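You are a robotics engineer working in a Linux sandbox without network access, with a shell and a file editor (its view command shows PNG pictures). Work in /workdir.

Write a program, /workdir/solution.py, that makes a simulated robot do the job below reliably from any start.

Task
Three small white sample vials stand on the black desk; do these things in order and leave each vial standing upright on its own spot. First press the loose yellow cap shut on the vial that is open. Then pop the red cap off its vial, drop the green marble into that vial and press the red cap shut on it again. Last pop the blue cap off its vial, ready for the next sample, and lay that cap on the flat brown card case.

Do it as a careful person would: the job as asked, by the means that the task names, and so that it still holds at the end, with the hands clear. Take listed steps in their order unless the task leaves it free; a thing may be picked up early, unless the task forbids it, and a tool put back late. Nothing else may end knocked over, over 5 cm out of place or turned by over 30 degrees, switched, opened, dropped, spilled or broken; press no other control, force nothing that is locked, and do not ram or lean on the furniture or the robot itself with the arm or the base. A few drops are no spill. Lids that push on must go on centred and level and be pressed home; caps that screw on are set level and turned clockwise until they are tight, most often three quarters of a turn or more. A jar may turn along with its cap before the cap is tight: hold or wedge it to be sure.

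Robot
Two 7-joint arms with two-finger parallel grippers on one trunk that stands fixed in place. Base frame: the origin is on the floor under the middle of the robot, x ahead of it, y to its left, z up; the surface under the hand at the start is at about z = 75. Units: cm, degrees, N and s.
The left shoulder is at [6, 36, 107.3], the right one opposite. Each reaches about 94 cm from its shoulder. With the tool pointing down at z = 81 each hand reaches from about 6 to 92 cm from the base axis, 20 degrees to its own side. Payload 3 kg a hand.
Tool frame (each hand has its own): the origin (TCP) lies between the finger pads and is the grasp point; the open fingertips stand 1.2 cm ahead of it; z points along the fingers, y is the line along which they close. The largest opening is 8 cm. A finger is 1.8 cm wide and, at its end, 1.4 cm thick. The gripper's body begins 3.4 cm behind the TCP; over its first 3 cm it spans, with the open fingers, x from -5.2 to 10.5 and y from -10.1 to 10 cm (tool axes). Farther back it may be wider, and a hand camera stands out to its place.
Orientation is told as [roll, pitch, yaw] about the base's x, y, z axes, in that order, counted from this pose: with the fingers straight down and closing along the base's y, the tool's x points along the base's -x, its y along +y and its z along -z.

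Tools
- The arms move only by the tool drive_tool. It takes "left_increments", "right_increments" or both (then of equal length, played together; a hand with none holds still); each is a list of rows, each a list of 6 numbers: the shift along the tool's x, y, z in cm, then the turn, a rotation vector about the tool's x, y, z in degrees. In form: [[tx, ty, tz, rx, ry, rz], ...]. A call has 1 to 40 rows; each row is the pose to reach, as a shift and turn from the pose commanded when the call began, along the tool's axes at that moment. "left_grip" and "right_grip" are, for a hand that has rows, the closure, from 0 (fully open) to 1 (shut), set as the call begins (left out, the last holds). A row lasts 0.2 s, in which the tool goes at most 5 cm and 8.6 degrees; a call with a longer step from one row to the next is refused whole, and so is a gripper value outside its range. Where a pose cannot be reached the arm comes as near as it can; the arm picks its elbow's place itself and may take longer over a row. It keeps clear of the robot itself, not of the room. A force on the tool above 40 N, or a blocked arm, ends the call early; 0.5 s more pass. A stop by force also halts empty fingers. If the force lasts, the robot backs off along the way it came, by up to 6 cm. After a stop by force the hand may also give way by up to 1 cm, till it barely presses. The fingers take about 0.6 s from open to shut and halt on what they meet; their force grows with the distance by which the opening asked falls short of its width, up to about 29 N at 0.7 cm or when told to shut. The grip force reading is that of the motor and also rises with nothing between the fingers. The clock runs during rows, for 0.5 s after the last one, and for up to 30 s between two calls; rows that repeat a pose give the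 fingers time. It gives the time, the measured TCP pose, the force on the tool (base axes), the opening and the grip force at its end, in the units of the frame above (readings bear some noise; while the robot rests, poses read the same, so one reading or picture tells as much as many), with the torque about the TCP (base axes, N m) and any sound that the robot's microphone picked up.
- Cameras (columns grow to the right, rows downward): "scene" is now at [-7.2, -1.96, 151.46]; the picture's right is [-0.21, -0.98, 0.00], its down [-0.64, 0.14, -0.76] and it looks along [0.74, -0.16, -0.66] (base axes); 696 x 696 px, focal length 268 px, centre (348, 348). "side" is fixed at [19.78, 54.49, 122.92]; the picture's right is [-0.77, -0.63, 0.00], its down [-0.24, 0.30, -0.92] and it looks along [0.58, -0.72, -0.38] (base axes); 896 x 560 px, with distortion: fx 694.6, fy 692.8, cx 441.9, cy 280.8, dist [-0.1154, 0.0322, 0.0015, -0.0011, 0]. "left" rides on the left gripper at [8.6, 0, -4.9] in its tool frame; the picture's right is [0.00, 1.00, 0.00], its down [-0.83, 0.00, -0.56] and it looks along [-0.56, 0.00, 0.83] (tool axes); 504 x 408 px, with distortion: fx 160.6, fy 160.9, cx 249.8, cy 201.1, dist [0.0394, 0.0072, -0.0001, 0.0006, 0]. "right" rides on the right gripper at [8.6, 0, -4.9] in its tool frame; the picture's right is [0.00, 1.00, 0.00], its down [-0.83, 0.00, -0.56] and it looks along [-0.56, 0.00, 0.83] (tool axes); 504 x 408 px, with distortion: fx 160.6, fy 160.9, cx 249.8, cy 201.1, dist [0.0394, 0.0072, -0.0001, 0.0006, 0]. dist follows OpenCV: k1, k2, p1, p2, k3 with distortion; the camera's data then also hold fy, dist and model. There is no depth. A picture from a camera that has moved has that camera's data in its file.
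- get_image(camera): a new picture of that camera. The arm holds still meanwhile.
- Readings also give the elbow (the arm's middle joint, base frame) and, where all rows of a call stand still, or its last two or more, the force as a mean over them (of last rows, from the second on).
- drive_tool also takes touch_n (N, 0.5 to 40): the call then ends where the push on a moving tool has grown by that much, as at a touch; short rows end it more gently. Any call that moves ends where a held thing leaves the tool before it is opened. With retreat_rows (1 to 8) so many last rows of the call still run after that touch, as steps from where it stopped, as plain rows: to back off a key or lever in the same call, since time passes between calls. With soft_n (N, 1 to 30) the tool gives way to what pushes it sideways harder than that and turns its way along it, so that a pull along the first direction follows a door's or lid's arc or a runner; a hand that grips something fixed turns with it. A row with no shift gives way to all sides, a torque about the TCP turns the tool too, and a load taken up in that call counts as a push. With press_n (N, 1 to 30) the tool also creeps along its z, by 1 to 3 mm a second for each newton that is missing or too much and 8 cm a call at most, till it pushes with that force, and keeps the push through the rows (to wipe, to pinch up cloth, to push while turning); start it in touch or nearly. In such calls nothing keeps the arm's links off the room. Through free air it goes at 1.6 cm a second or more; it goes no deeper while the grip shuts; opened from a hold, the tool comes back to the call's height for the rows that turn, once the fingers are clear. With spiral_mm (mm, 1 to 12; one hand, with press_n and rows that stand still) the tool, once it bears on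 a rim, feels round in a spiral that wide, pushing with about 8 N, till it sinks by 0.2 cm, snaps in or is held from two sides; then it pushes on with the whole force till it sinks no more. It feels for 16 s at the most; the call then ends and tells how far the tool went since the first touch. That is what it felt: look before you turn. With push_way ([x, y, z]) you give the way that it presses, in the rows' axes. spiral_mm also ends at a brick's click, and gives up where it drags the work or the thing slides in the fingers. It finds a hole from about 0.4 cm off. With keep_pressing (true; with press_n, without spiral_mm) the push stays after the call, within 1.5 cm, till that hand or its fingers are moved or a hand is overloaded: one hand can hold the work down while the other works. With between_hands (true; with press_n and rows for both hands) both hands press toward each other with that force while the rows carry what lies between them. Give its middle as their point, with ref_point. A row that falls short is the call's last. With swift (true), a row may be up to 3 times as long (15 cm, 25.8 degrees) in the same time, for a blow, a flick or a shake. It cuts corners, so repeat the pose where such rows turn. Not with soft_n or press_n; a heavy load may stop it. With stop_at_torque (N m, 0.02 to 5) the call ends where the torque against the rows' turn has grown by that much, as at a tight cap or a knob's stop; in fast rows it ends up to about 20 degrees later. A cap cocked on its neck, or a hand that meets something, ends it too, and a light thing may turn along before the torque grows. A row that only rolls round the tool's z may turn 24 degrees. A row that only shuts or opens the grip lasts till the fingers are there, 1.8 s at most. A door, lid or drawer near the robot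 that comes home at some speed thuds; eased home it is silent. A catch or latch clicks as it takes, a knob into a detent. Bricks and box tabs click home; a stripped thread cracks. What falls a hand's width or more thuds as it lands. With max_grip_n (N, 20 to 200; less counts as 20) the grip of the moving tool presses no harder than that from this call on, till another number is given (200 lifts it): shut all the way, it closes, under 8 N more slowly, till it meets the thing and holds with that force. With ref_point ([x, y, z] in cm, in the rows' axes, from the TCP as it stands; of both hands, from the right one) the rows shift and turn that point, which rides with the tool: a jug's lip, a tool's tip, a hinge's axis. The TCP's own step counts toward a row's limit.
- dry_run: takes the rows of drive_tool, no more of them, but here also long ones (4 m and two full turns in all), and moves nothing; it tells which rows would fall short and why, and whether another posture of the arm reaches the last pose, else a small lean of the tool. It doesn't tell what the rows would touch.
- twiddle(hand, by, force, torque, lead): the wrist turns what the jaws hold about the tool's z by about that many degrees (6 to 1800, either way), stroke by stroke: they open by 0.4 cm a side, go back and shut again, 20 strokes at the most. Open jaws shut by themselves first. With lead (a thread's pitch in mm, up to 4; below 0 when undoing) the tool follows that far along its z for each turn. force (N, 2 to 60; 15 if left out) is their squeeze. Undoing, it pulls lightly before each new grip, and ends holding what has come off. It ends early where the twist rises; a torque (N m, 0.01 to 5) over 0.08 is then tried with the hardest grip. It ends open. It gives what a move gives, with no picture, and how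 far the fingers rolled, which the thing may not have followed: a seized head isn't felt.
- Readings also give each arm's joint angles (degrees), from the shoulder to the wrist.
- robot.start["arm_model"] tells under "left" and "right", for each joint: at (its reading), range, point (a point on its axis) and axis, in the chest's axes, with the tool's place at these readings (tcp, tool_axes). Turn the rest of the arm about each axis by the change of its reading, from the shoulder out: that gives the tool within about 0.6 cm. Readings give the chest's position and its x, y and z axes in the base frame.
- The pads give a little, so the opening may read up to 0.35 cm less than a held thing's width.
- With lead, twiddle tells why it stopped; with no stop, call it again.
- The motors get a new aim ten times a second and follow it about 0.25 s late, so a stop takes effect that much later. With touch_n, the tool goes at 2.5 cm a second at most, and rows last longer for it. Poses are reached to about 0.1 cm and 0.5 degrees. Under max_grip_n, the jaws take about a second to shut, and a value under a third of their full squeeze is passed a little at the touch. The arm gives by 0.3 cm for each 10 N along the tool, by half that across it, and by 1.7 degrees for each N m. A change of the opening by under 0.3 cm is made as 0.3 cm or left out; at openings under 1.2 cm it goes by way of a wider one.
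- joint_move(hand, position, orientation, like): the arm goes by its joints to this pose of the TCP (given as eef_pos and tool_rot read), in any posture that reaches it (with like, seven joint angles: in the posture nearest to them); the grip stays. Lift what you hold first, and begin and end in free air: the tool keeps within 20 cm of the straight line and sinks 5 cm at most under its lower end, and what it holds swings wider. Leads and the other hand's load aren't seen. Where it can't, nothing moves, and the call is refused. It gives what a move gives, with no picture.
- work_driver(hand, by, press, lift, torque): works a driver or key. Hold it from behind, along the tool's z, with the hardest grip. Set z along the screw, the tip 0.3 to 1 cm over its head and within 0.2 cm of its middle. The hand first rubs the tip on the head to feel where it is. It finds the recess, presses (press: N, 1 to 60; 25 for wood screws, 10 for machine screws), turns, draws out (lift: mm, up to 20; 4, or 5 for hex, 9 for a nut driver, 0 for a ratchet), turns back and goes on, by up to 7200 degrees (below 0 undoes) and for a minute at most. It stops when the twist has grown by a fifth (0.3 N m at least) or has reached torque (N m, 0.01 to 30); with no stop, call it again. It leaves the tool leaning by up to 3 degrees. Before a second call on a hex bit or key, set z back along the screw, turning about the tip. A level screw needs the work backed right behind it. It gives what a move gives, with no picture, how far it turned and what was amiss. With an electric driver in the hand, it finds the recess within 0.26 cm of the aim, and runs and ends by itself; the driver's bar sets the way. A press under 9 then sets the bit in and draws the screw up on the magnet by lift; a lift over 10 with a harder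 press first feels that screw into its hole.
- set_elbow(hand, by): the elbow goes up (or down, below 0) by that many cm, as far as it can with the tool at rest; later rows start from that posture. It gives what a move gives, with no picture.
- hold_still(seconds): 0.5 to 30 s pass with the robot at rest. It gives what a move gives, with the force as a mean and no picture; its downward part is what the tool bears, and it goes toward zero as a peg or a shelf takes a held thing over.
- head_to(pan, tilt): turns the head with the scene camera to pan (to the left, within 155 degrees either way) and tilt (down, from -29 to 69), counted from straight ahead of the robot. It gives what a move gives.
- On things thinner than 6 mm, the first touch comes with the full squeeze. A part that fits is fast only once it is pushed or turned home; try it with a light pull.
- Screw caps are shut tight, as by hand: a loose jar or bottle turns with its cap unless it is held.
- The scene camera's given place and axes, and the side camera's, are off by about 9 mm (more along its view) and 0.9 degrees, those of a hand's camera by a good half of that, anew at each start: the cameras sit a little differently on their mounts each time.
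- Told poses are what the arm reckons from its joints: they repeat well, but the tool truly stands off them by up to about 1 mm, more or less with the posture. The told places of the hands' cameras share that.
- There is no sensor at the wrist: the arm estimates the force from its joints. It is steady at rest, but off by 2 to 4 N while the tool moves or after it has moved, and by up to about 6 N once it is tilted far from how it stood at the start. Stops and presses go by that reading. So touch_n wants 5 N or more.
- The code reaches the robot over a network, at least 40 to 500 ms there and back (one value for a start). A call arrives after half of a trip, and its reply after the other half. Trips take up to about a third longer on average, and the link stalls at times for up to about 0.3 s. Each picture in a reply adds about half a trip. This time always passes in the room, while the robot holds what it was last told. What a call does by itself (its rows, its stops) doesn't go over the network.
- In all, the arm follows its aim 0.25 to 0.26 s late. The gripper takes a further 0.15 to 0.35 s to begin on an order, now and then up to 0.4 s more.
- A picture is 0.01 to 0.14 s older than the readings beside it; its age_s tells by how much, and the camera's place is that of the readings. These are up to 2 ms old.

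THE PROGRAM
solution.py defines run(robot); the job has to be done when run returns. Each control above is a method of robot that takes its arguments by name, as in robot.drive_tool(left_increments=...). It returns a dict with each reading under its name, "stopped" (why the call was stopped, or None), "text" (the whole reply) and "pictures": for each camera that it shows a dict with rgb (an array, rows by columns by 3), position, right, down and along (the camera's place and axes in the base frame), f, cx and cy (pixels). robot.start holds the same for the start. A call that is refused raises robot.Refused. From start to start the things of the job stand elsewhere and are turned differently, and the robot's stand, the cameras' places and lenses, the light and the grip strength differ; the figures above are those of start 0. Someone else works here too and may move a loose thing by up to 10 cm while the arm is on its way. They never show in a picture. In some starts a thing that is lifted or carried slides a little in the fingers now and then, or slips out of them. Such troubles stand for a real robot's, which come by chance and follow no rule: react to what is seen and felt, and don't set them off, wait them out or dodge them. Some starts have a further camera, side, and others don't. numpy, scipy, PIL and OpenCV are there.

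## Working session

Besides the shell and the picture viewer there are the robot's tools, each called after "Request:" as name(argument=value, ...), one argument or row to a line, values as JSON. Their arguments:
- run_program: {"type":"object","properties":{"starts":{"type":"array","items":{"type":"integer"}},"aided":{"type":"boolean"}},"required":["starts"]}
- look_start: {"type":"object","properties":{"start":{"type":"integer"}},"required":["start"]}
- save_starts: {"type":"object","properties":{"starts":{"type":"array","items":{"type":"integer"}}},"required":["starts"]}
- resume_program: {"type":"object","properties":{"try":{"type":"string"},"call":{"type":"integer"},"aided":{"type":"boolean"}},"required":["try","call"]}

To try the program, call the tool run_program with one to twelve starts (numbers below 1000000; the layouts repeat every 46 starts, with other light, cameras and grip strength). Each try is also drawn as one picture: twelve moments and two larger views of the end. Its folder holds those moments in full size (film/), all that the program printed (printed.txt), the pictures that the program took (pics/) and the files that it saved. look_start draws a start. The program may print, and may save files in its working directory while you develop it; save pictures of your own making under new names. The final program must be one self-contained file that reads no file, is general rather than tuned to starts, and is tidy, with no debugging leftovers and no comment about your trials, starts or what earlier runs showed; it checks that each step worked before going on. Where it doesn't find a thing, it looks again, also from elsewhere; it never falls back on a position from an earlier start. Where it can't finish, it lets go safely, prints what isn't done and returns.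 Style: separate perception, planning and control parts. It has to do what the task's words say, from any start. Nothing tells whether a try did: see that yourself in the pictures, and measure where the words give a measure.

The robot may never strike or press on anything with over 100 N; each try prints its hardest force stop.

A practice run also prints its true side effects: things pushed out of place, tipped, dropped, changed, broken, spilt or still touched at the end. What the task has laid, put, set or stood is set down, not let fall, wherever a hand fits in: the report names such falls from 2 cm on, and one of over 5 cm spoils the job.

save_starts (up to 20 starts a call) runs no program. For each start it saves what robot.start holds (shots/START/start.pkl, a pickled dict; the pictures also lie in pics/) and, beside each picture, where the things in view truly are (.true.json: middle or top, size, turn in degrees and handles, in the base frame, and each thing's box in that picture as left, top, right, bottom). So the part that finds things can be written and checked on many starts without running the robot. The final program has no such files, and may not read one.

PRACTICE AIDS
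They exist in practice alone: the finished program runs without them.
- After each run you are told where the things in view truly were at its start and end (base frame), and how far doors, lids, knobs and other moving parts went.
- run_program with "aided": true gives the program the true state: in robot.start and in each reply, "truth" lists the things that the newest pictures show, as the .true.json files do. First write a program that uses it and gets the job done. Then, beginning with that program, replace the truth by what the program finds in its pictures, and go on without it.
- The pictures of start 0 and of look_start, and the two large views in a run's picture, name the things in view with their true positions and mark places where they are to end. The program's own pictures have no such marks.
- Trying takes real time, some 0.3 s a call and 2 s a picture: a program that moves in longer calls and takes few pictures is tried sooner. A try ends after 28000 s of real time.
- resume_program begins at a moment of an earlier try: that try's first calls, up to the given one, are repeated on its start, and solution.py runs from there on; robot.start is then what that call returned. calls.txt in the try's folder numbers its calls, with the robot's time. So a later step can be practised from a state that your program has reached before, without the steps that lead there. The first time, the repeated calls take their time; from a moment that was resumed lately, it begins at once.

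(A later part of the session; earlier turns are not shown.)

View /workdir/runs/013_start6/film.png

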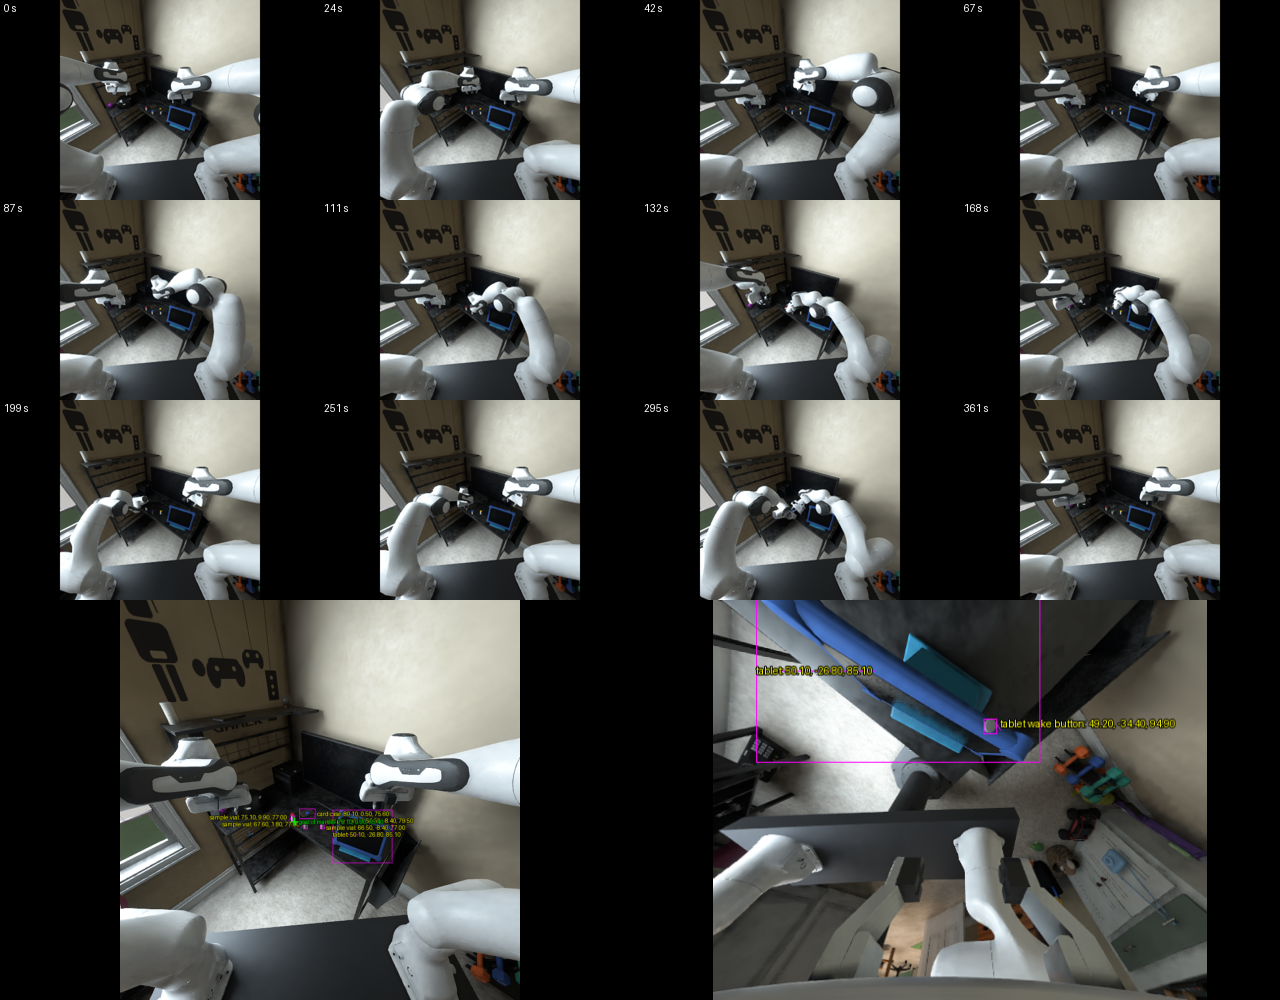

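```bash
cd /workdir && ls runs/013_start6 | head -30 && cat runs/013_start6/trace.txt | cut -c1-220 | head -150
```

```text
calls.txt
film
film.png
look000.pkl
look001.pkl
look002.pkl
look003.pkl
look004.pkl
look005.pkl
look006.pkl
look007.pkl
look008.pkl
look009.pkl
look010.pkl
look011.pkl
look012.pkl
look013.pkl
look014.pkl
look015.pkl
look016.pkl
look017.pkl
look018.pkl
look019.pkl
look020.pkl
look021.pkl
look022.pkl
look023.pkl
look024.pkl
look025.pkl
look026.pkl
1 4.0 survey/look_from/park/go/travel ('r', [44.01, -30.92, 109.29], [1.1, 1.1, 1.4], 8.01, 0.0) [-1  0  1  0  0  0  0]
2 5.9 survey/look_from/go/travel ('l', [60.99, 23.94, 116.34], [0.7, -1.5, 1.8], 8.01, 0.0) [-5  0  5  0  0  0  0]
3 7.6 survey/look_from/go/travel ('l', [59.35, 18.21, 123.08], [1.4, -0.5, 2.1], 8.01, 0.1) [-10   0  10   0   0   0   0]
4 9.7 survey/look_from/go/travel ('l', [69.06, 15.09, 114.78], [-0.4, -0.1, 0.4], 8.01, 0.1) [0 0 0 0 0 0 0]
5 11.8 survey/look_from/go/travel ('l', [76.34, 12.5, 103.11], [0.8, -0.9, 1.3], 8.01, 0.0) [0 0 0 0 0 0 0]
6 survey/look_from/spied/look/look image 0 left
    blue cap [67.7   1.71 79.45] card [80.6  0.  75.6] marble [85.55 19.99 75.8 ] red cap [75.22  9.92 79.45] yellow cap [75.19 -8.56 75.45] yellow vial [66.56 -8.51 77.  ]
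7 14.0 survey/look_from/go/travel ('l', [69.41, 11.69, 105.5], [1.6, -0.8, 1.6], 8.01, 0.0) [ 1  0 -1  0  0  0  0]
8 15.7 survey/look_from/go/travel ('l', [59.54, 12.81, 105.56], [1.3, -1.9, 1.2], 8.01, 0.0) [ 2  0 -2  0  0  0  0]
9 survey/look_from/spied/look/look image 1 left
    blue cap [67.67  1.86 79.45] card [80.44  0.24 75.6 ] marble [85.28 19.98 75.8 ] red cap [75.09 10.01 79.45] yellow cap [75.08 -8.3  75.45] yellow vial [66.5  -8.18 77.  ]
10 18.0 survey/look_from/go/travel ('l', [65.51, 8.19, 106.08], [-0.5, -0.5, 1.6], 8.01, 0.2) [ 1  0 -1  0  0  0  0]
11 19.4 survey/look_from/go/travel ('l', [69.83, 3.84, 105.17], [-0.7, -0.8, 2.1], 8.01, 0.0) [ 0  0 -1  0  0  0  0]
12 20.9 survey/look_from/go/travel ('l', [72.18, 0.33, 103.12], [1.1, -0.4, 1.2], 8.01, 0.1) [ 1  0 -1  1  1  0  0]
13 survey/look_from/spied/look/look image 2 left
    blue cap [67.66  1.82 79.45] card [80.4   0.25 75.6 ] marble [85.3  19.87 75.8 ] red cap [75.09  9.93 79.45] yellow cap [75.06 -8.42 75.45] yellow vial [66.54 -8.32 77.  ]
14 24.2 survey/look_from/go/travel ('l', [72.56, 1.48, 103.15], [1.5, -1.3, 1.6], 8.01, 0.1) [-1  0  1  0  0  0  0]
15 26.2 survey/look_from/go/travel ('l', [72.5, 2.97, 103.17], [0.4, -1.6, 0.3], 8.01, 0.1) [-1  0  1  0 -1  0  0]
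16 28.2 survey/look_from/go/travel ('l', [71.72, 4.73, 103.23], [1.1, 0.1, 0.8], 8.01, 0.1) [-2  0  2  0 -1  0  0]
17 30.2 survey/look_from/go/travel ('l', [70.27, 6.83, 103.31], [-0.5, -1.5, 0.7], 8.01, 0.1) [-1  0  1  0 -1  0  0]
18 32.2 survey/look_from/go/travel ('l', [68.22, 9.12, 103.47], [0.4, -1.2, -0.2], 8.01, 0.1) [-3  0  3  0 -2  0  1]
19 survey/look_from/spied/look/look image 3 left
    blue cap [67.7   1.8  79.45] card [80.46  0.25 75.6 ] marble [85.32 19.83 75.8 ] red cap [75.13  9.91 79.45] yellow cap [75.11 -8.43 75.45] yellow vial [66.6  -8.31 77.  ]
20 33.9 survey/look_from/park/go/travel ('l', [68.14, 9.13, 107.43], [0.7, -0.9, -0.7], 8.01, 0.1) [-1  0  1  0  0  0  0]
21 36.0 survey/look_from/park/go/travel ('l', [57.99, 21.58, 109.75], [0.9, -1.3, 1.0], 8.01, 0.1) [ 2  0 -2  0 -1  0  0]
22 37.4 survey/look_from/park/go/travel ('l', [44.11, 30.94, 109.24], [1.2, -1.5, 1.0], 8.01, 0.1) [ 2  0 -2  0 -1  0  1]
23 39.7 survey/look_from/go/travel ('r', [52.86, -21.72, 111.74], [0.0, -0.4, 1.8], 8.01, 0.0) [-1  0  1  0  0  0  0]
24 41.8 survey/look_from/go/travel ('r', [59.23, -9.86, 110.98], [-0.4, -0.1, -2.1], 8.01, 0.0) [-6  0  7  0 -1  0  0]
25 43.1 survey/look_from/go/travel ('r', [61.68, 3.74, 107.05], [0.2, -0.9, -0.4], 8.01, 0.1) [-1  0  1  0 -1  0  1]
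26 44.5 survey/look_from/go/travel ('r', [67.39, 7.8, 103.11], [0.4, 0.3, -1.6], 8.01, 0.1) [-1  0  1  0 -1  0  1]
27 survey/look_from/spied/look/look image 4 right
    blue cap [67.72  1.81 79.45] card [80.45  0.25 75.6 ] marble [85.3 19.8 75.8] red cap [75.12  9.91 79.45] yellow cap [75.1  -8.39 75.45] yellow vial [66.62 -8.22 77.  ]
28 47.8 survey/look_from/go/travel ('r', [65.36, 2.93, 105.03], [0.0, 1.9, 0.7], 8.01, 0.2) [0 0 0 0 0 0 0]
29 49.5 survey/look_from/go/travel ('r', [60.53, -3.43, 105.51], [1.4, 2.7, -1.4], 8.01, 0.0) [-1  0  1  0  0  0  0]
30 survey/look_from/spied/look/look image 5 right
    blue cap [67.7   1.83 79.45] card [80.43  0.26 75.6 ] marble [85.31 19.83 75.8 ] red cap [75.12  9.94 79.45] yellow cap [75.07 -8.4  75.45] yellow vial [66.55 -8.25 77.  ]
31 52.2 survey/look_from/go/travel ('r', [67.99, -2.28, 105.04], [-2.0, 1.3, -1.2], 8.01, 0.0) [-3  0  3  0 -2  0  1]
32 53.8 survey/look_from/go/travel ('r', [73.19, -2.96, 103.14], [-1.1, 1.3, -0.2], 8.01, 0.0) [-1  0  2  0 -1  0  0]
33 survey/look_from/spied/look/look image 6 right
    blue cap [67.68  1.84 79.45] card [80.4   0.28 75.6 ] marble [85.31 19.83 75.8 ] red cap [75.12  9.93 79.45] yellow cap [75.06 -8.41 75.45] yellow vial [66.56 -8.28 77.  ]
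34 56.9 survey/look_from/go/travel ('r', [72.0, 0.59, 102.81], [2.0, 1.8, -0.5], 8.01, 0.0) [ 1  0 -1  0  1  0  0]
35 59.0 survey/look_from/go/travel ('r', [68.73, 1.4, 103.48], [2.0, 1.3, 0.3], 8.01, 0.0) [-3  0  3  0 -3  0  2]
36 survey/look_from/spied/look/look image 7 right
    blue cap [67.7   1.86 79.45] card [80.42  0.31 75.6 ] marble [85.31 19.85 75.8 ] red cap [75.13  9.95 79.45] yellow cap [75.08 -8.37 75.45] yellow vial [66.6  -8.23 77.  ]
37 61.2 survey/look_from/go/travel ('r', [62.72, -2.14, 107.38], [1.0, 1.5, -0.8], 8.01, 0.1) [-1  0  1  0  0  0  0]
38 62.4 survey/look_from/go/travel ('r', [58.31, -14.44, 109.75], [1.7, 3.6, -0.2], 8.01, 0.0) [ 4  0 -4  0 -1  0  1]
39 63.7 survey/look_from/go/travel ('r', [51.1, -24.84, 110.02], [2.0, 1.5, 1.4], 8.01, 0.0) [ 2  0 -2  0 -1  0  1]
40 survey/look_from/spied/look/look image 8 right
    yellow cap [75.1  -8.38 75.45] yellow vial [66.61 -8.27 77.  ]
41 67.0 survey/look_from/go/travel ('r', [51.18, -25.03, 109.84], [-0.1, 1.2, 0.2], 8.01, 0.0) [ 1  0 -1  0  0  0  0]
42 69.0 survey/look_from/go/travel ('r', [51.13, -25.19, 109.73], [0.5, 1.7, -0.4], 8.01, 0.1) [-1  0  1  0  0  0  0]
43 70.9 survey/look_from/go/travel ('r', [51.06, -25.12, 109.68], [-0.9, 1.9, 0.5], 8.01, 0.1) [0 0 0 0 0 0 0]
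44 72.9 survey/look_from/go/travel ('r', [51.03, -24.98, 109.8], [-0.2, 1.7, 0.0], 8.01, 0.2) [-1  0  1  0  0  0  0]
45 74.9 survey/look_from/go/travel ('r', [50.88, -24.7, 110.02], [2.1, 1.7, -1.4], 8.01, 0.0) [-2  0  2  0  1  0  0]
46 survey/look_from/spied/look/look image 9 right
    card [80.42  0.32 75.6 ] yellow cap [75.1  -8.38 75.45] yellow vial [66.6  -8.28 77.  ]
47 77.9 close_vial/pick/approach/grip ('r', [50.87, -24.69, 110.05], [2.2, 1.7, -1.6], 4.59, 0.0) [  7 -15   2 131  17  66  78]
48 80.8 close_vial/pick/approach/go/travel ('r', [55.23, -22.17, 110.09], [0.3, -0.4, -1.7], 4.59, 0.1) [0 0 0 0 0 0 0]
49 82.9 close_vial/pick/approach/go/travel ('r', [59.87, -18.24, 110.43], [-0.6, 0.9, -1.2], 4.59, 0.2) [-2  0  2  0  0  0  0]
50 85.0 close_vial/pick/approach/go/travel ('r', [63.96, -12.81, 111.05], [-1.7, -0.4, -0.3], 4.59, 0.0) [-6  0  6  0 -1  0  1]
51 86.5 close_vial/pick/approach/go/travel ('r', [71.31, -9.83, 98.4], [1.0, 0.2, 0.9], 4.59, 0.0) [-1  0  1  0  0  0  0]
52 87.9 close_vial/pick/approach/go/travel ('r', [75.12, -8.35, 83.07], [0.2, 0.1, 1.6], 4.59, 0.0) [ 0  0 -1  0  0  0  0]
53 close_vial/pick/approach/drift/spied/look/look image 10 right
    yellow cap [75.1  -8.43 75.45]
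54 91.1 close_vial/pick/approach/ease/move ('r', [75.09, -8.39, 78.46], [2.1, 0.5, 1.6], 4.59, 0.1) [ 25  54   0  81 -35  42 -85]
55 close_vial/pick/approach/drift/spied/look/look image 11 right
    yellow cap [75.12 -8.43 75.45]
56 93.2 close_vial/pick/approach/ease/move ('r', [75.1, -8.36, 76.58], [0.7, 2.4, 1.6], 4.59, 0.1) [ 25  57   0  80 -36  41 -84]
57 close_vial/pick/approach/drift/spied/look/look image 12 right
    yellow cap [75.11 -8.45 75.45]
58 95.7 close_vial/pick/clasp/grip ('r', [75.13, -8.46, 76.53], [0.1, 2.8, 1.3], 2.38, 38.4) [ 25  57   0  80 -36  41 -84]
59 96.7 close_vial/pick/back_out/move ('r', [75.12, -8.46, 78.96], [-0.4, 1.4, -1.3], 2.38, 38.8) [ 24  54   1  81 -35  42 -85]
60 99.2 close_vial/carry/go/glide ('r', [71.81, -7.21, 83.02], [-0.3, 1.0, -0.5], 2.38, 39.3) [ 28  47   0  86 -33  50 -74]
61 101.6 close_vial/carry/go/glide ('r', [65.85, -4.89, 82.96], [0.5, -0.4, -0.5], 2.38, 39.2) [ 33  44  -1  88 -26  59 -54]
62 close_vial/carry/drift/spied/look/look image 13 right
    blue cap [67.6   1.82 79.45] card [80.4   0.34 75.6 ] yellow vial [66.59 -8.32 77.  ] load [-0.53 -0.04  0.94]
63 103.4 close_vial/carry/move ('r', [66.63, -8.38, 83.0], [-0.7, 2.1, 1.6], 2.38, 38.8) [ 31  42  -1  92 -27  56 -56]
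64 104.8 close_vial/carry/ease/move ('r', [66.61, -8.45, 81.32], [-0.9, -0.2, 2.0], 2.38, 38.9) [ 31  44  -2  92 -27  55 -55]
65 close_vial/carry/spied/look/look image 14 right
    card [80.36  0.31 75.6 ] load [-0.52 -0.13  0.94]
66 106.0 close_vial/carry/ease/move ('r', [66.55, -8.44, 80.7], [-0.6, 0.9, 1.2], 2.38, 38.9) [ 31  45  -2  92 -27  54 -55]
67 106.8 close_vial/press_until_snap/strain ('r', [66.51, -8.42, 80.66], [-0.3, -0.6, 6.4], 2.38, 38.4) [ 31  45  -2  92 -27  54 -55]
68 107.5 close_vial/press_until_snap/strain ('r', [66.55, -8.39, 80.66], [-0.5, -1.3, 8.6], 2.38, 38.4) [ 31  45  -2  92 -27  54 -55]
69 108.3 close_vial/press_until_snap/strain ('r', [66.55, -8.39, 80.65], [0.1, -0.9, 11.7], 2.38, 38.5) [ 31  45  -2  92 -28  54 -55]
70 109.1 close_vial/press_until_snap/strain ('r', [66.56, -8.39, 80.64], [-0.7, -1.6, 15.5], 2.38, 38.6) [ 31  45  -2  92 -28  54 -55]
71 109.8 close_vial/press_until_snap/strain ('r', [66.53, -8.42, 80.53], [0.2, -1.3, 16.1], 2.38, 38.7) [ 31  45  -2  92 -28  54 -55] heard: snap
72 110.8 close_vial/press_until_snap/strain ('r', [66.49, -8.42, 80.54], [0.2, 0.6, 1.8], 2.38, 39.0) [ 31  45  -2  92 -27  54 -55]
73 112.2 close_vial/let_go/grip ('r', [66.49, -8.42, 80.53], [0.2, 0.7, 1.5], 4.59, 0.1) [ 31  45  -2  92 -27  54 -55]
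74 113.7 close_vial/let_go/back_out/move ('r', [65.77, -5.01, 82.98], [0.8, 0.3, 1.1], 4.59, 0.0) [ 33  44   0  89 -26  59 -54]
75 close_vial/let_go/spied/look/look image 15 right
    blue cap [67.64  1.8  79.45] card [80.35  0.32 75.6 ] yellow cap [66.6  -8.29 79.45]
76 116.2 open_vial/approach/go/travel ('r', [65.76, -4.98, 86.98], [-0.8, 0.4, 0.6], 4.59, 0.1) [0 0 0 0 0 0 0]
77 117.9 open_vial/approach/go/travel ('r', [64.85, 3.14, 85.65], [1.2, -0.2, -1.1], 4.59, 0.2) [-1  0  2  0 -1  0  1]
78 119.7 open_vial/approach/go/travel ('r', [68.64, 8.93, 88.17], [0.5, 2.1, -1.1], 4.59, 0.1) [ 1  0 -1  0  1  0  0]
79 121.3 open_vial/approach/go/travel ('r', [75.04, 9.5, 90.9], [0.9, 1.1, -3.5], 4.59, 0.1) [-1  0  1  0 -1 -1  0]
80 122.2 open_vial/approach/go/travel ('r', [75.01, 9.49, 86.87], [1.9, 1.4, -0.4], 4.59, 0.1) [0 0 0 0 0 0 0]
81 open_vial/approach/drift/spied/look/look image 16 right
    marble [85.32 19.92 75.8 ] red cap [74.99 10.09 79.45]
82 125.2 open_vial/approach/ease/move ('r', [74.87, 9.64, 82.38], [1.5, 1.1, -0.8], 4.59, 0.1) [28 61  1 71 97 40 55]
83 open_vial/approach/drift/spied/look/look image 17 right
    marble [85.32 19.93 75.8 ] red cap [74.99 10.03 79.45]
84 127.1 open_vial/approach/ease/move ('r', [74.86, 9.6, 80.41], [0.5, 1.7, -2.1], 4.59, 0.0) [28 64  2 69 98 40 54]
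85 open_vial/approach/drift/spied/look/look image 18 right
    marble [85.33 19.93 75.8 ] red cap [75.02 10.03 79.45]
86 129.5 open_vial/approach/grip ('l', [43.96, 31.01, 109.27], [1.1, -0.1, 0.2], 4.59, 0.0) [   9  -30   -2  145   -1   65 -179]
87 132.2 open_vial/approach/go/travel ('l', [53.28, 26.45, 107.56], [1.5, -1.9, 0.5], 4.59, 0.0) [-1  0  1  0  0  0  0]
88 134.4 open_vial/approach/go/travel ('l', [62.59, 21.98, 102.49], [1.1, -1.4, 0.6], 4.59, 0.1) [0 0 0 0 0 0 1]
89 136.5 open_vial/approach/go/travel ('l', [70.68, 18.15, 94.32], [1.6, -0.9, 1.9], 4.59, 0.1) [ 1  0 -1  0  1  0  0]
90 138.6 open_vial/approach/go/travel ('l', [76.11, 15.48, 84.24], [0.7, -2.2, 0.6], 4.59, 0.0) [ 1  0 -1  0  1  0  0]
91 open_vial/approach/drift/spied/look/look image 19 left
    red cap [75.09  9.93 79.45]
92 142.4 open_vial/approach/ease/move ('l', [76.16, 15.39, 77.73], [1.3, -0.8, 1.1], 4.59, 0.2) [ 5 65  0 67 62 73 50]
93 open_vial/approach/drift/spied/look/look image 20 left
    red cap [75.1   9.99 79.45]
94 145.4 open_vial/approach/ease/move ('l', [75.28, 10.48, 77.7], [0.6, 0.0, 0.9], 4.59, 0.1) [ 8 65  1 68 64 69 51]
95 open_vial/approach/drift/spied/look/look image 21 left
    red cap [75.07 10.   79.45]
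96 147.1 open_vial/clasp/grip ('l', [75.29, 10.5, 77.7], [0.6, 0.1, 0.8], 2.27, 38.5) [ 8 65  1 68 64 69 51]
97 149.0 open_vial/clasp/grip ('r', [74.99, 9.55, 80.38], [3.4, 0.3, -2.4], 2.44, 38.8) [28 64  2 69 97 40 54]
98 149.8 open_vial/pull_until_pop/strain ('l', [75.22, 10.44, 77.69], [-5.8, -0.4, 6.1], 2.27, 38.8) ('r', [74.96, 9.44, 80.36], [7.2, 0.9, -6.1], 2.44, 38.9)
99 150.5 open_vial/pull_until_pop/strain ('l', [75.27, 10.44, 77.69], [-7.4, -0.6, 9.1], 2.27, 39.2) ('r', [75.01, 9.45, 80.37], [9.6, 1.0, -8.2], 2.44, 38.7)
100 151.3 open_vial/pull_until_pop/strain ('l', [75.21, 10.43, 77.69], [-10.1, -0.5, 13.1], 2.27, 38.4) ('r', [74.94, 9.45, 80.37], [13.9, 1.3, -12.0], 2.44, 38.4)
101 152.1 open_vial/pull_until_pop/strain ('l', [75.22, 10.43, 77.69], [-13.0, -1.1, 16.0], 2.27, 39.2) ('r', [74.94, 9.45, 80.37], [16.7, 2.5, -14.7], 2.44, 39.2)
102 152.8 open_vial/pull_until_pop/strain ('l', [75.61, 10.57, 77.69], [-3.9, -3.3, 14.9], 2.27, 39.6) ('r', [74.56, 9.83, 81.19], [1.4, 0.7, -3.1], 2.44, 38.8) heard: pop
103 153.8 open_vial/pull_until_pop/strain ('l', [75.3, 10.52, 77.69], [1.3, -0.9, -0.1], 2.27, 38.8) ('r', [74.89, 9.57, 81.18], [-0.8, 1.8, -3.2], 2.44, 38.8)
104 155.2 open_vial/grip ('l', [75.3, 10.52, 77.69], [1.4, -1.0, -0.6], 4.37, 0.0) [ 8 65  2 68 64 69 52]
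105 157.7 open_vial/back_out/move ('l', [76.11, 15.52, 84.18], [2.6, -0.8, -0.5], 4.37, 0.1) [ 4 57  0 72 61 74 53]
106 159.4 open_vial/park/go/travel ('l', [70.69, 18.05, 94.42], [0.3, -1.6, 0.9], 4.37, 0.1) [0 0 0 0 0 0 0]
107 160.8 open_vial/park/go/travel ('l', [62.69, 21.79, 102.51], [1.8, -1.2, 0.5], 4.37, 0.0) [0 0 0 0 0 0 0]
108 162.3 open_vial/park/go/travel ('l', [53.27, 26.28, 107.6], [1.4, -0.8, 1.2], 4.37, 0.1) [0 0 0 0 0 0 0]
109 163.7 open_vial/park/go/travel ('l', [43.98, 31.04, 109.32], [0.8, -2.0, 0.7], 4.37, 0.1) [-1  0  1  0  1  0 -1]
110 164.6 open_vial/back_out/move ('r', [74.9, 9.58, 82.89], [0.3, 1.5, -3.1], 2.44, 39.0) [28 60  2 71 96 40 55]
111 168.0 open_vial/set_down/carry/go/glide ('r', [73.83, 1.16, 82.96], [0.6, 2.0, -3.6], 2.44, 38.8) [ 31  54 -11  79  72  50  68]
112 169.1 open_vial/set_down/carry/go/glide ('r', [73.82, 1.15, 82.97], [1.9, 1.0, -1.8], 2.44, 39.3) [-1  0  1  0 -1  0  0]
113 171.7 open_vial/set_down/carry/go/glide ('r', [73.13, -3.85, 79.57], [-0.1, 1.7, -0.2], 2.44, 39.1) [24 54 -5 80 52 48 71]
114 173.3 open_vial/set_down/carry/move ('r', [72.89, -0.33, 79.59], [0.6, 0.6, -3.8], 2.44, 38.9) [27 56 -4 77 51 47 74]
115 174.6 open_vial/set_down/carry/ease/move ('r', [72.85, -0.29, 77.89], [0.0, 1.3, 0.3], 2.44, 38.9) [26 58 -4 76 51 46 74]
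116 open_vial/set_down/carry/spied/look/look image 22 right
    blue cap [67.64  1.82 79.45] card [80.43  0.39 75.6 ] red vial [75.21  9.89 77.  ] load [-0.64  0.    0.83]
117 175.8 open_vial/set_down/carry/ease/move ('r', [72.85, -0.29, 77.16], [0.7, 0.5, -1.4], 2.44, 38.9) [26 59 -4 76 51 46 73]
118 177.2 open_vial/set_down/let_go/grip ('r', [72.85, -0.3, 77.17], [0.7, 0.5, -1.4], 4.62, 0.1) [26 59 -4 76 51 46 73]
119 178.7 open_vial/set_down/let_go/back_out/move ('r', [73.09, -3.8, 79.57], [0.4, 0.6, -1.6], 4.62, 0.0) [24 54 -4 81 51 47 71]
120 open_vial/set_down/let_go/spied/look/look image 23 right
    blue cap [67.65  1.82 79.45] card [80.44  0.41 75.6 ] red cap [72.94 -0.68 75.45] red vial [75.26  9.86 77.  ]
121 181.7 drop_marble/pick/park/go/travel ('r', [69.73, -5.64, 95.11], [0.7, -0.1, -2.2], 4.62, 0.0) [-1  0  1  0  0 -1  0]
122 183.1 drop_marble/pick/park/go/travel ('r', [62.24, -9.0, 107.53], [0.7, 1.0, -0.6], 4.62, 0.0) [ 1  0 -1  0  0  0  0]
123 184.5 drop_marble/pick/park/go/travel ('r', [53.67, -20.37, 109.85], [2.2, 3.4, -2.1], 4.62, 0.0) [-1  0  1  0  0  0  0]
124 186.6 drop_marble/pick/park/go/travel ('r', [44.04, -30.92, 109.27], [0.2, 1.8, 0.5], 4.62, 0.1) [0 0 1 0 0 0 0]
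125 187.8 drop_marble/pick/approach/grip ('l', [44.04, 31.03, 109.33], [0.1, -1.8, 0.2], 3.58, 0.0) [  6 -30   1 145   1  65  52]
126 189.8 drop_marble/pick/approach/go/travel ('l', [52.92, 32.43, 108.64], [-0.4, -1.1, 0.9], 3.58, 0.0) [ 1  0 -1  0  0  0  0]
```

```bash
cd /workdir && ls runs/013_start6/pics | tail -5; cat runs/013_start6/pics/$(ls runs/013_start6/pics | tail -2 | head -1); ls runs/013_start6/film; cat lk.py; tail -30 runs/013_start6/trace.txt | cut -c1-200
```

```text
268_right.png
277_right.json
277_right.png
284_right.json
284_right.png
{"position": [73.57, 9.39, 94.04], "right": [0.3168, -0.9485, -0.002], "down": [-0.9459, -0.3161, 0.0732], "along": [-0.0701, -0.0213, -0.9973], "f": 160.6, "cx": 249.8, "cy": 201.1, "fy": 160.9, "dist": [0.0394, 0.0072, -0.0001, 0.0006, 0], "model": "radial", "age_s": 0.043}00_0s.png
01_24s.png
02_42s.png
03_67s.png
04_87s.png
05_111s.png
06_132s.png
07_168s.png
08_199s.png
09_251s.png
10_295s.png
11_361s.png
import pickle,sys,numpy as np,cv2
# lk.py out cols scale gamma run:idx ...
out,cols,scale,gamma=sys.argv[1],int(sys.argv[2]),float(sys.argv[3]),float(sys.argv[4])
ims=[]
import glob
for a in sys.argv[5:]:
    r,ii=a.split(':')
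    r=glob.glob(f'runs/{r}')[0]
    L=[]
    for p in ii.split(','):
        L+= list(range(int(p.split('-')[0]),int(p.split('-')[1])+1)) if '-' in p else [int(p)]
    for i in L:
        d=pickle.load(open(f'{r}/look{i:03d}.pkl','rb'))
        im=(255*(d['picture']['rgb']/255.)**gamma).astype(np.uint8)
        im=cv2.resize(im,None,fx=scale,fy=scale,interpolation=cv2.INTER_AREA if scale<1 else cv2.INTER_CUBIC)
        cv2.putText(im,f'{r[5:]} {i} {d["hand"][0]}',(3,12),0,.42,(255,255,0),1)
        ims.append(im)
while len(ims)%cols: ims.append(ims[0]*0)
cv2.imwrite(out,np.vstack([np.hstack(ims[i:i+cols]) for i in range(0,len(ims),cols)])[...,::-1])
225 326.1 open_vial/set_down/carry/move ('r', [78.48, 0.14, 80.47], [0.4, 1.2, -1.5], 2.38, 38.4) [ 33  68   0  54 136 -10  49]
226 327.5 open_vial/set_down/carry/ease/move ('r', [78.52, 0.03, 78.79], [0.7, -0.2, 2.0], 2.38, 38.4) [ 33  70  -2  53 137  -9  50]
227 open_vial/set_down/carry/spied/look/look image 43 right
    card [80.4   0.39 75.6 ] load [-0.54  0.03  0.95]
228 328.7 open_vial/set_down/carry/ease/move ('r', [78.5, 0.09, 78.04], [1.3, 2.1, 1.2], 2.38, 38.2) [ 34  71  -2  52 137  -9  51]
229 330.1 open_vial/set_down/let_go/grip ('r', [78.5, 0.09, 78.03], [1.1, 2.1, 1.1], 4.59, 0.1) [ 34  71  -2  52 137  -9  51]
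230 331.6 open_vial/set_down/let_go/back_out/move ('r', [75.33, -1.33, 80.46], [2.0, 4.3, -2.8], 4.59, 0.1) [ 43  60 -16  72 149   0  49]
231 open_vial/set_down/let_go/spied/look/look image 44 right
    blue cap [78.95  0.23 76.65] card [80.38  0.39 75.6 ] red cap [75.16  9.98 79.45]
232 334.3 inspect/find/look_from/go/travel ('r', [72.0, -3.89, 94.7], [1.0, 0.4, -0.4], 4.59, 0.2) [ 1  0 -1  0 -2  0  3]
233 335.7 inspect/find/look_from/go/travel ('r', [64.59, -6.64, 108.57], [1.6, 1.4, -0.7], 4.59, 0.0) [-3  0  4  1 -5  0  5]
234 337.4 inspect/find/look_from/go/travel ('r', [68.56, -9.31, 110.02], [1.1, 1.4, -1.2], 4.59, 0.1) [-2  0  1  0  2  0 -2]
235 339.2 inspect/find/look_from/go/travel ('r', [68.11, -6.13, 109.26], [1.3, 2.5, -0.5], 4.59, 0.0) [ 0  0  0  0 -1  0  1]
236 340.9 inspect/find/look_from/go/travel ('r', [62.76, -2.97, 103.66], [3.5, 1.7, -0.4], 4.59, 0.0) [ 4  0 -4  0  3  0 -2]
237 342.7 inspect/find/look_from/go/travel ('r', [55.2, -4.69, 95.67], [1.7, 2.9, 1.0], 4.59, 0.1) [ 1  0 -1  0 -1  0  0]
238 344.5 inspect/find/look_from/go/travel ('r', [49.26, -11.01, 89.45], [-0.4, 0.6, 1.2], 4.59, 0.0) [ 3  0 -3  0  0 -1  0]
239 345.5 inspect/find/look_from/go/travel ('r', [49.27, -10.98, 85.44], [0.3, 0.7, 1.4], 4.59, 0.1) [0 0 0 0 0 0 0]
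240 inspect/find/look_from/spied/look/look image 45 right
    blue vial [67.63  1.82 77.  ] yellow cap [66.57 -8.37 79.45]
241 347.6 inspect/find/look_from/go/travel ('r', [49.33, -10.97, 89.46], [0.2, 2.2, -0.1], 4.59, 0.0) [-1  0  1  0  0  0  0]
242 349.4 inspect/find/look_from/go/travel ('r', [56.11, -4.97, 100.74], [0.0, 2.0, 1.3], 4.59, 0.0) [-5  0  5  0  0  0  0]
243 351.1 inspect/find/look_from/go/travel ('r', [58.95, 0.89, 113.47], [1.4, 1.4, -1.0], 4.59, 0.2) [-19   0  19   0  -1   0   1]
244 352.5 inspect/find/look_from/go/travel ('r', [64.9, 6.35, 100.85], [1.4, 2.1, -0.7], 4.59, 0.0) [-1  0  1  0 -1  0  1]
245 353.9 inspect/find/look_from/go/travel ('r', [68.81, 7.81, 85.47], [-0.1, 1.9, 0.8], 4.59, 0.1) [ 1  0 -1  0  2  0 -2]
246 inspect/find/look_from/spied/look/look image 46 right
    blue cap [78.93  0.23 76.65] card [80.36  0.38 75.6 ] red cap [75.06  9.98 79.45]
247 356.0 park_both/park/go/travel ('r', [66.23, 6.29, 95.41], [1.5, 1.3, -2.4], 4.59, 0.0) [ 1  0 -1  0  1  0  0]
248 358.0 park_both/park/go/travel ('r', [62.34, 3.27, 103.51], [1.1, 1.6, -1.8], 4.59, 0.1) [-3  0  3  0 -1  0  1]
249 359.4 park_both/park/go/travel ('r', [57.07, -16.92, 107.61], [-0.4, 1.9, -1.2], 4.59, 0.0) [ 0  0  0  0  0 -1  0]
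250 360.9 park_both/park/go/travel ('r', [43.97, -30.99, 109.34], [0.8, 1.2, -0.4], 4.59, 0.1) [ 2  0 -2  0 -1  0  1]
```

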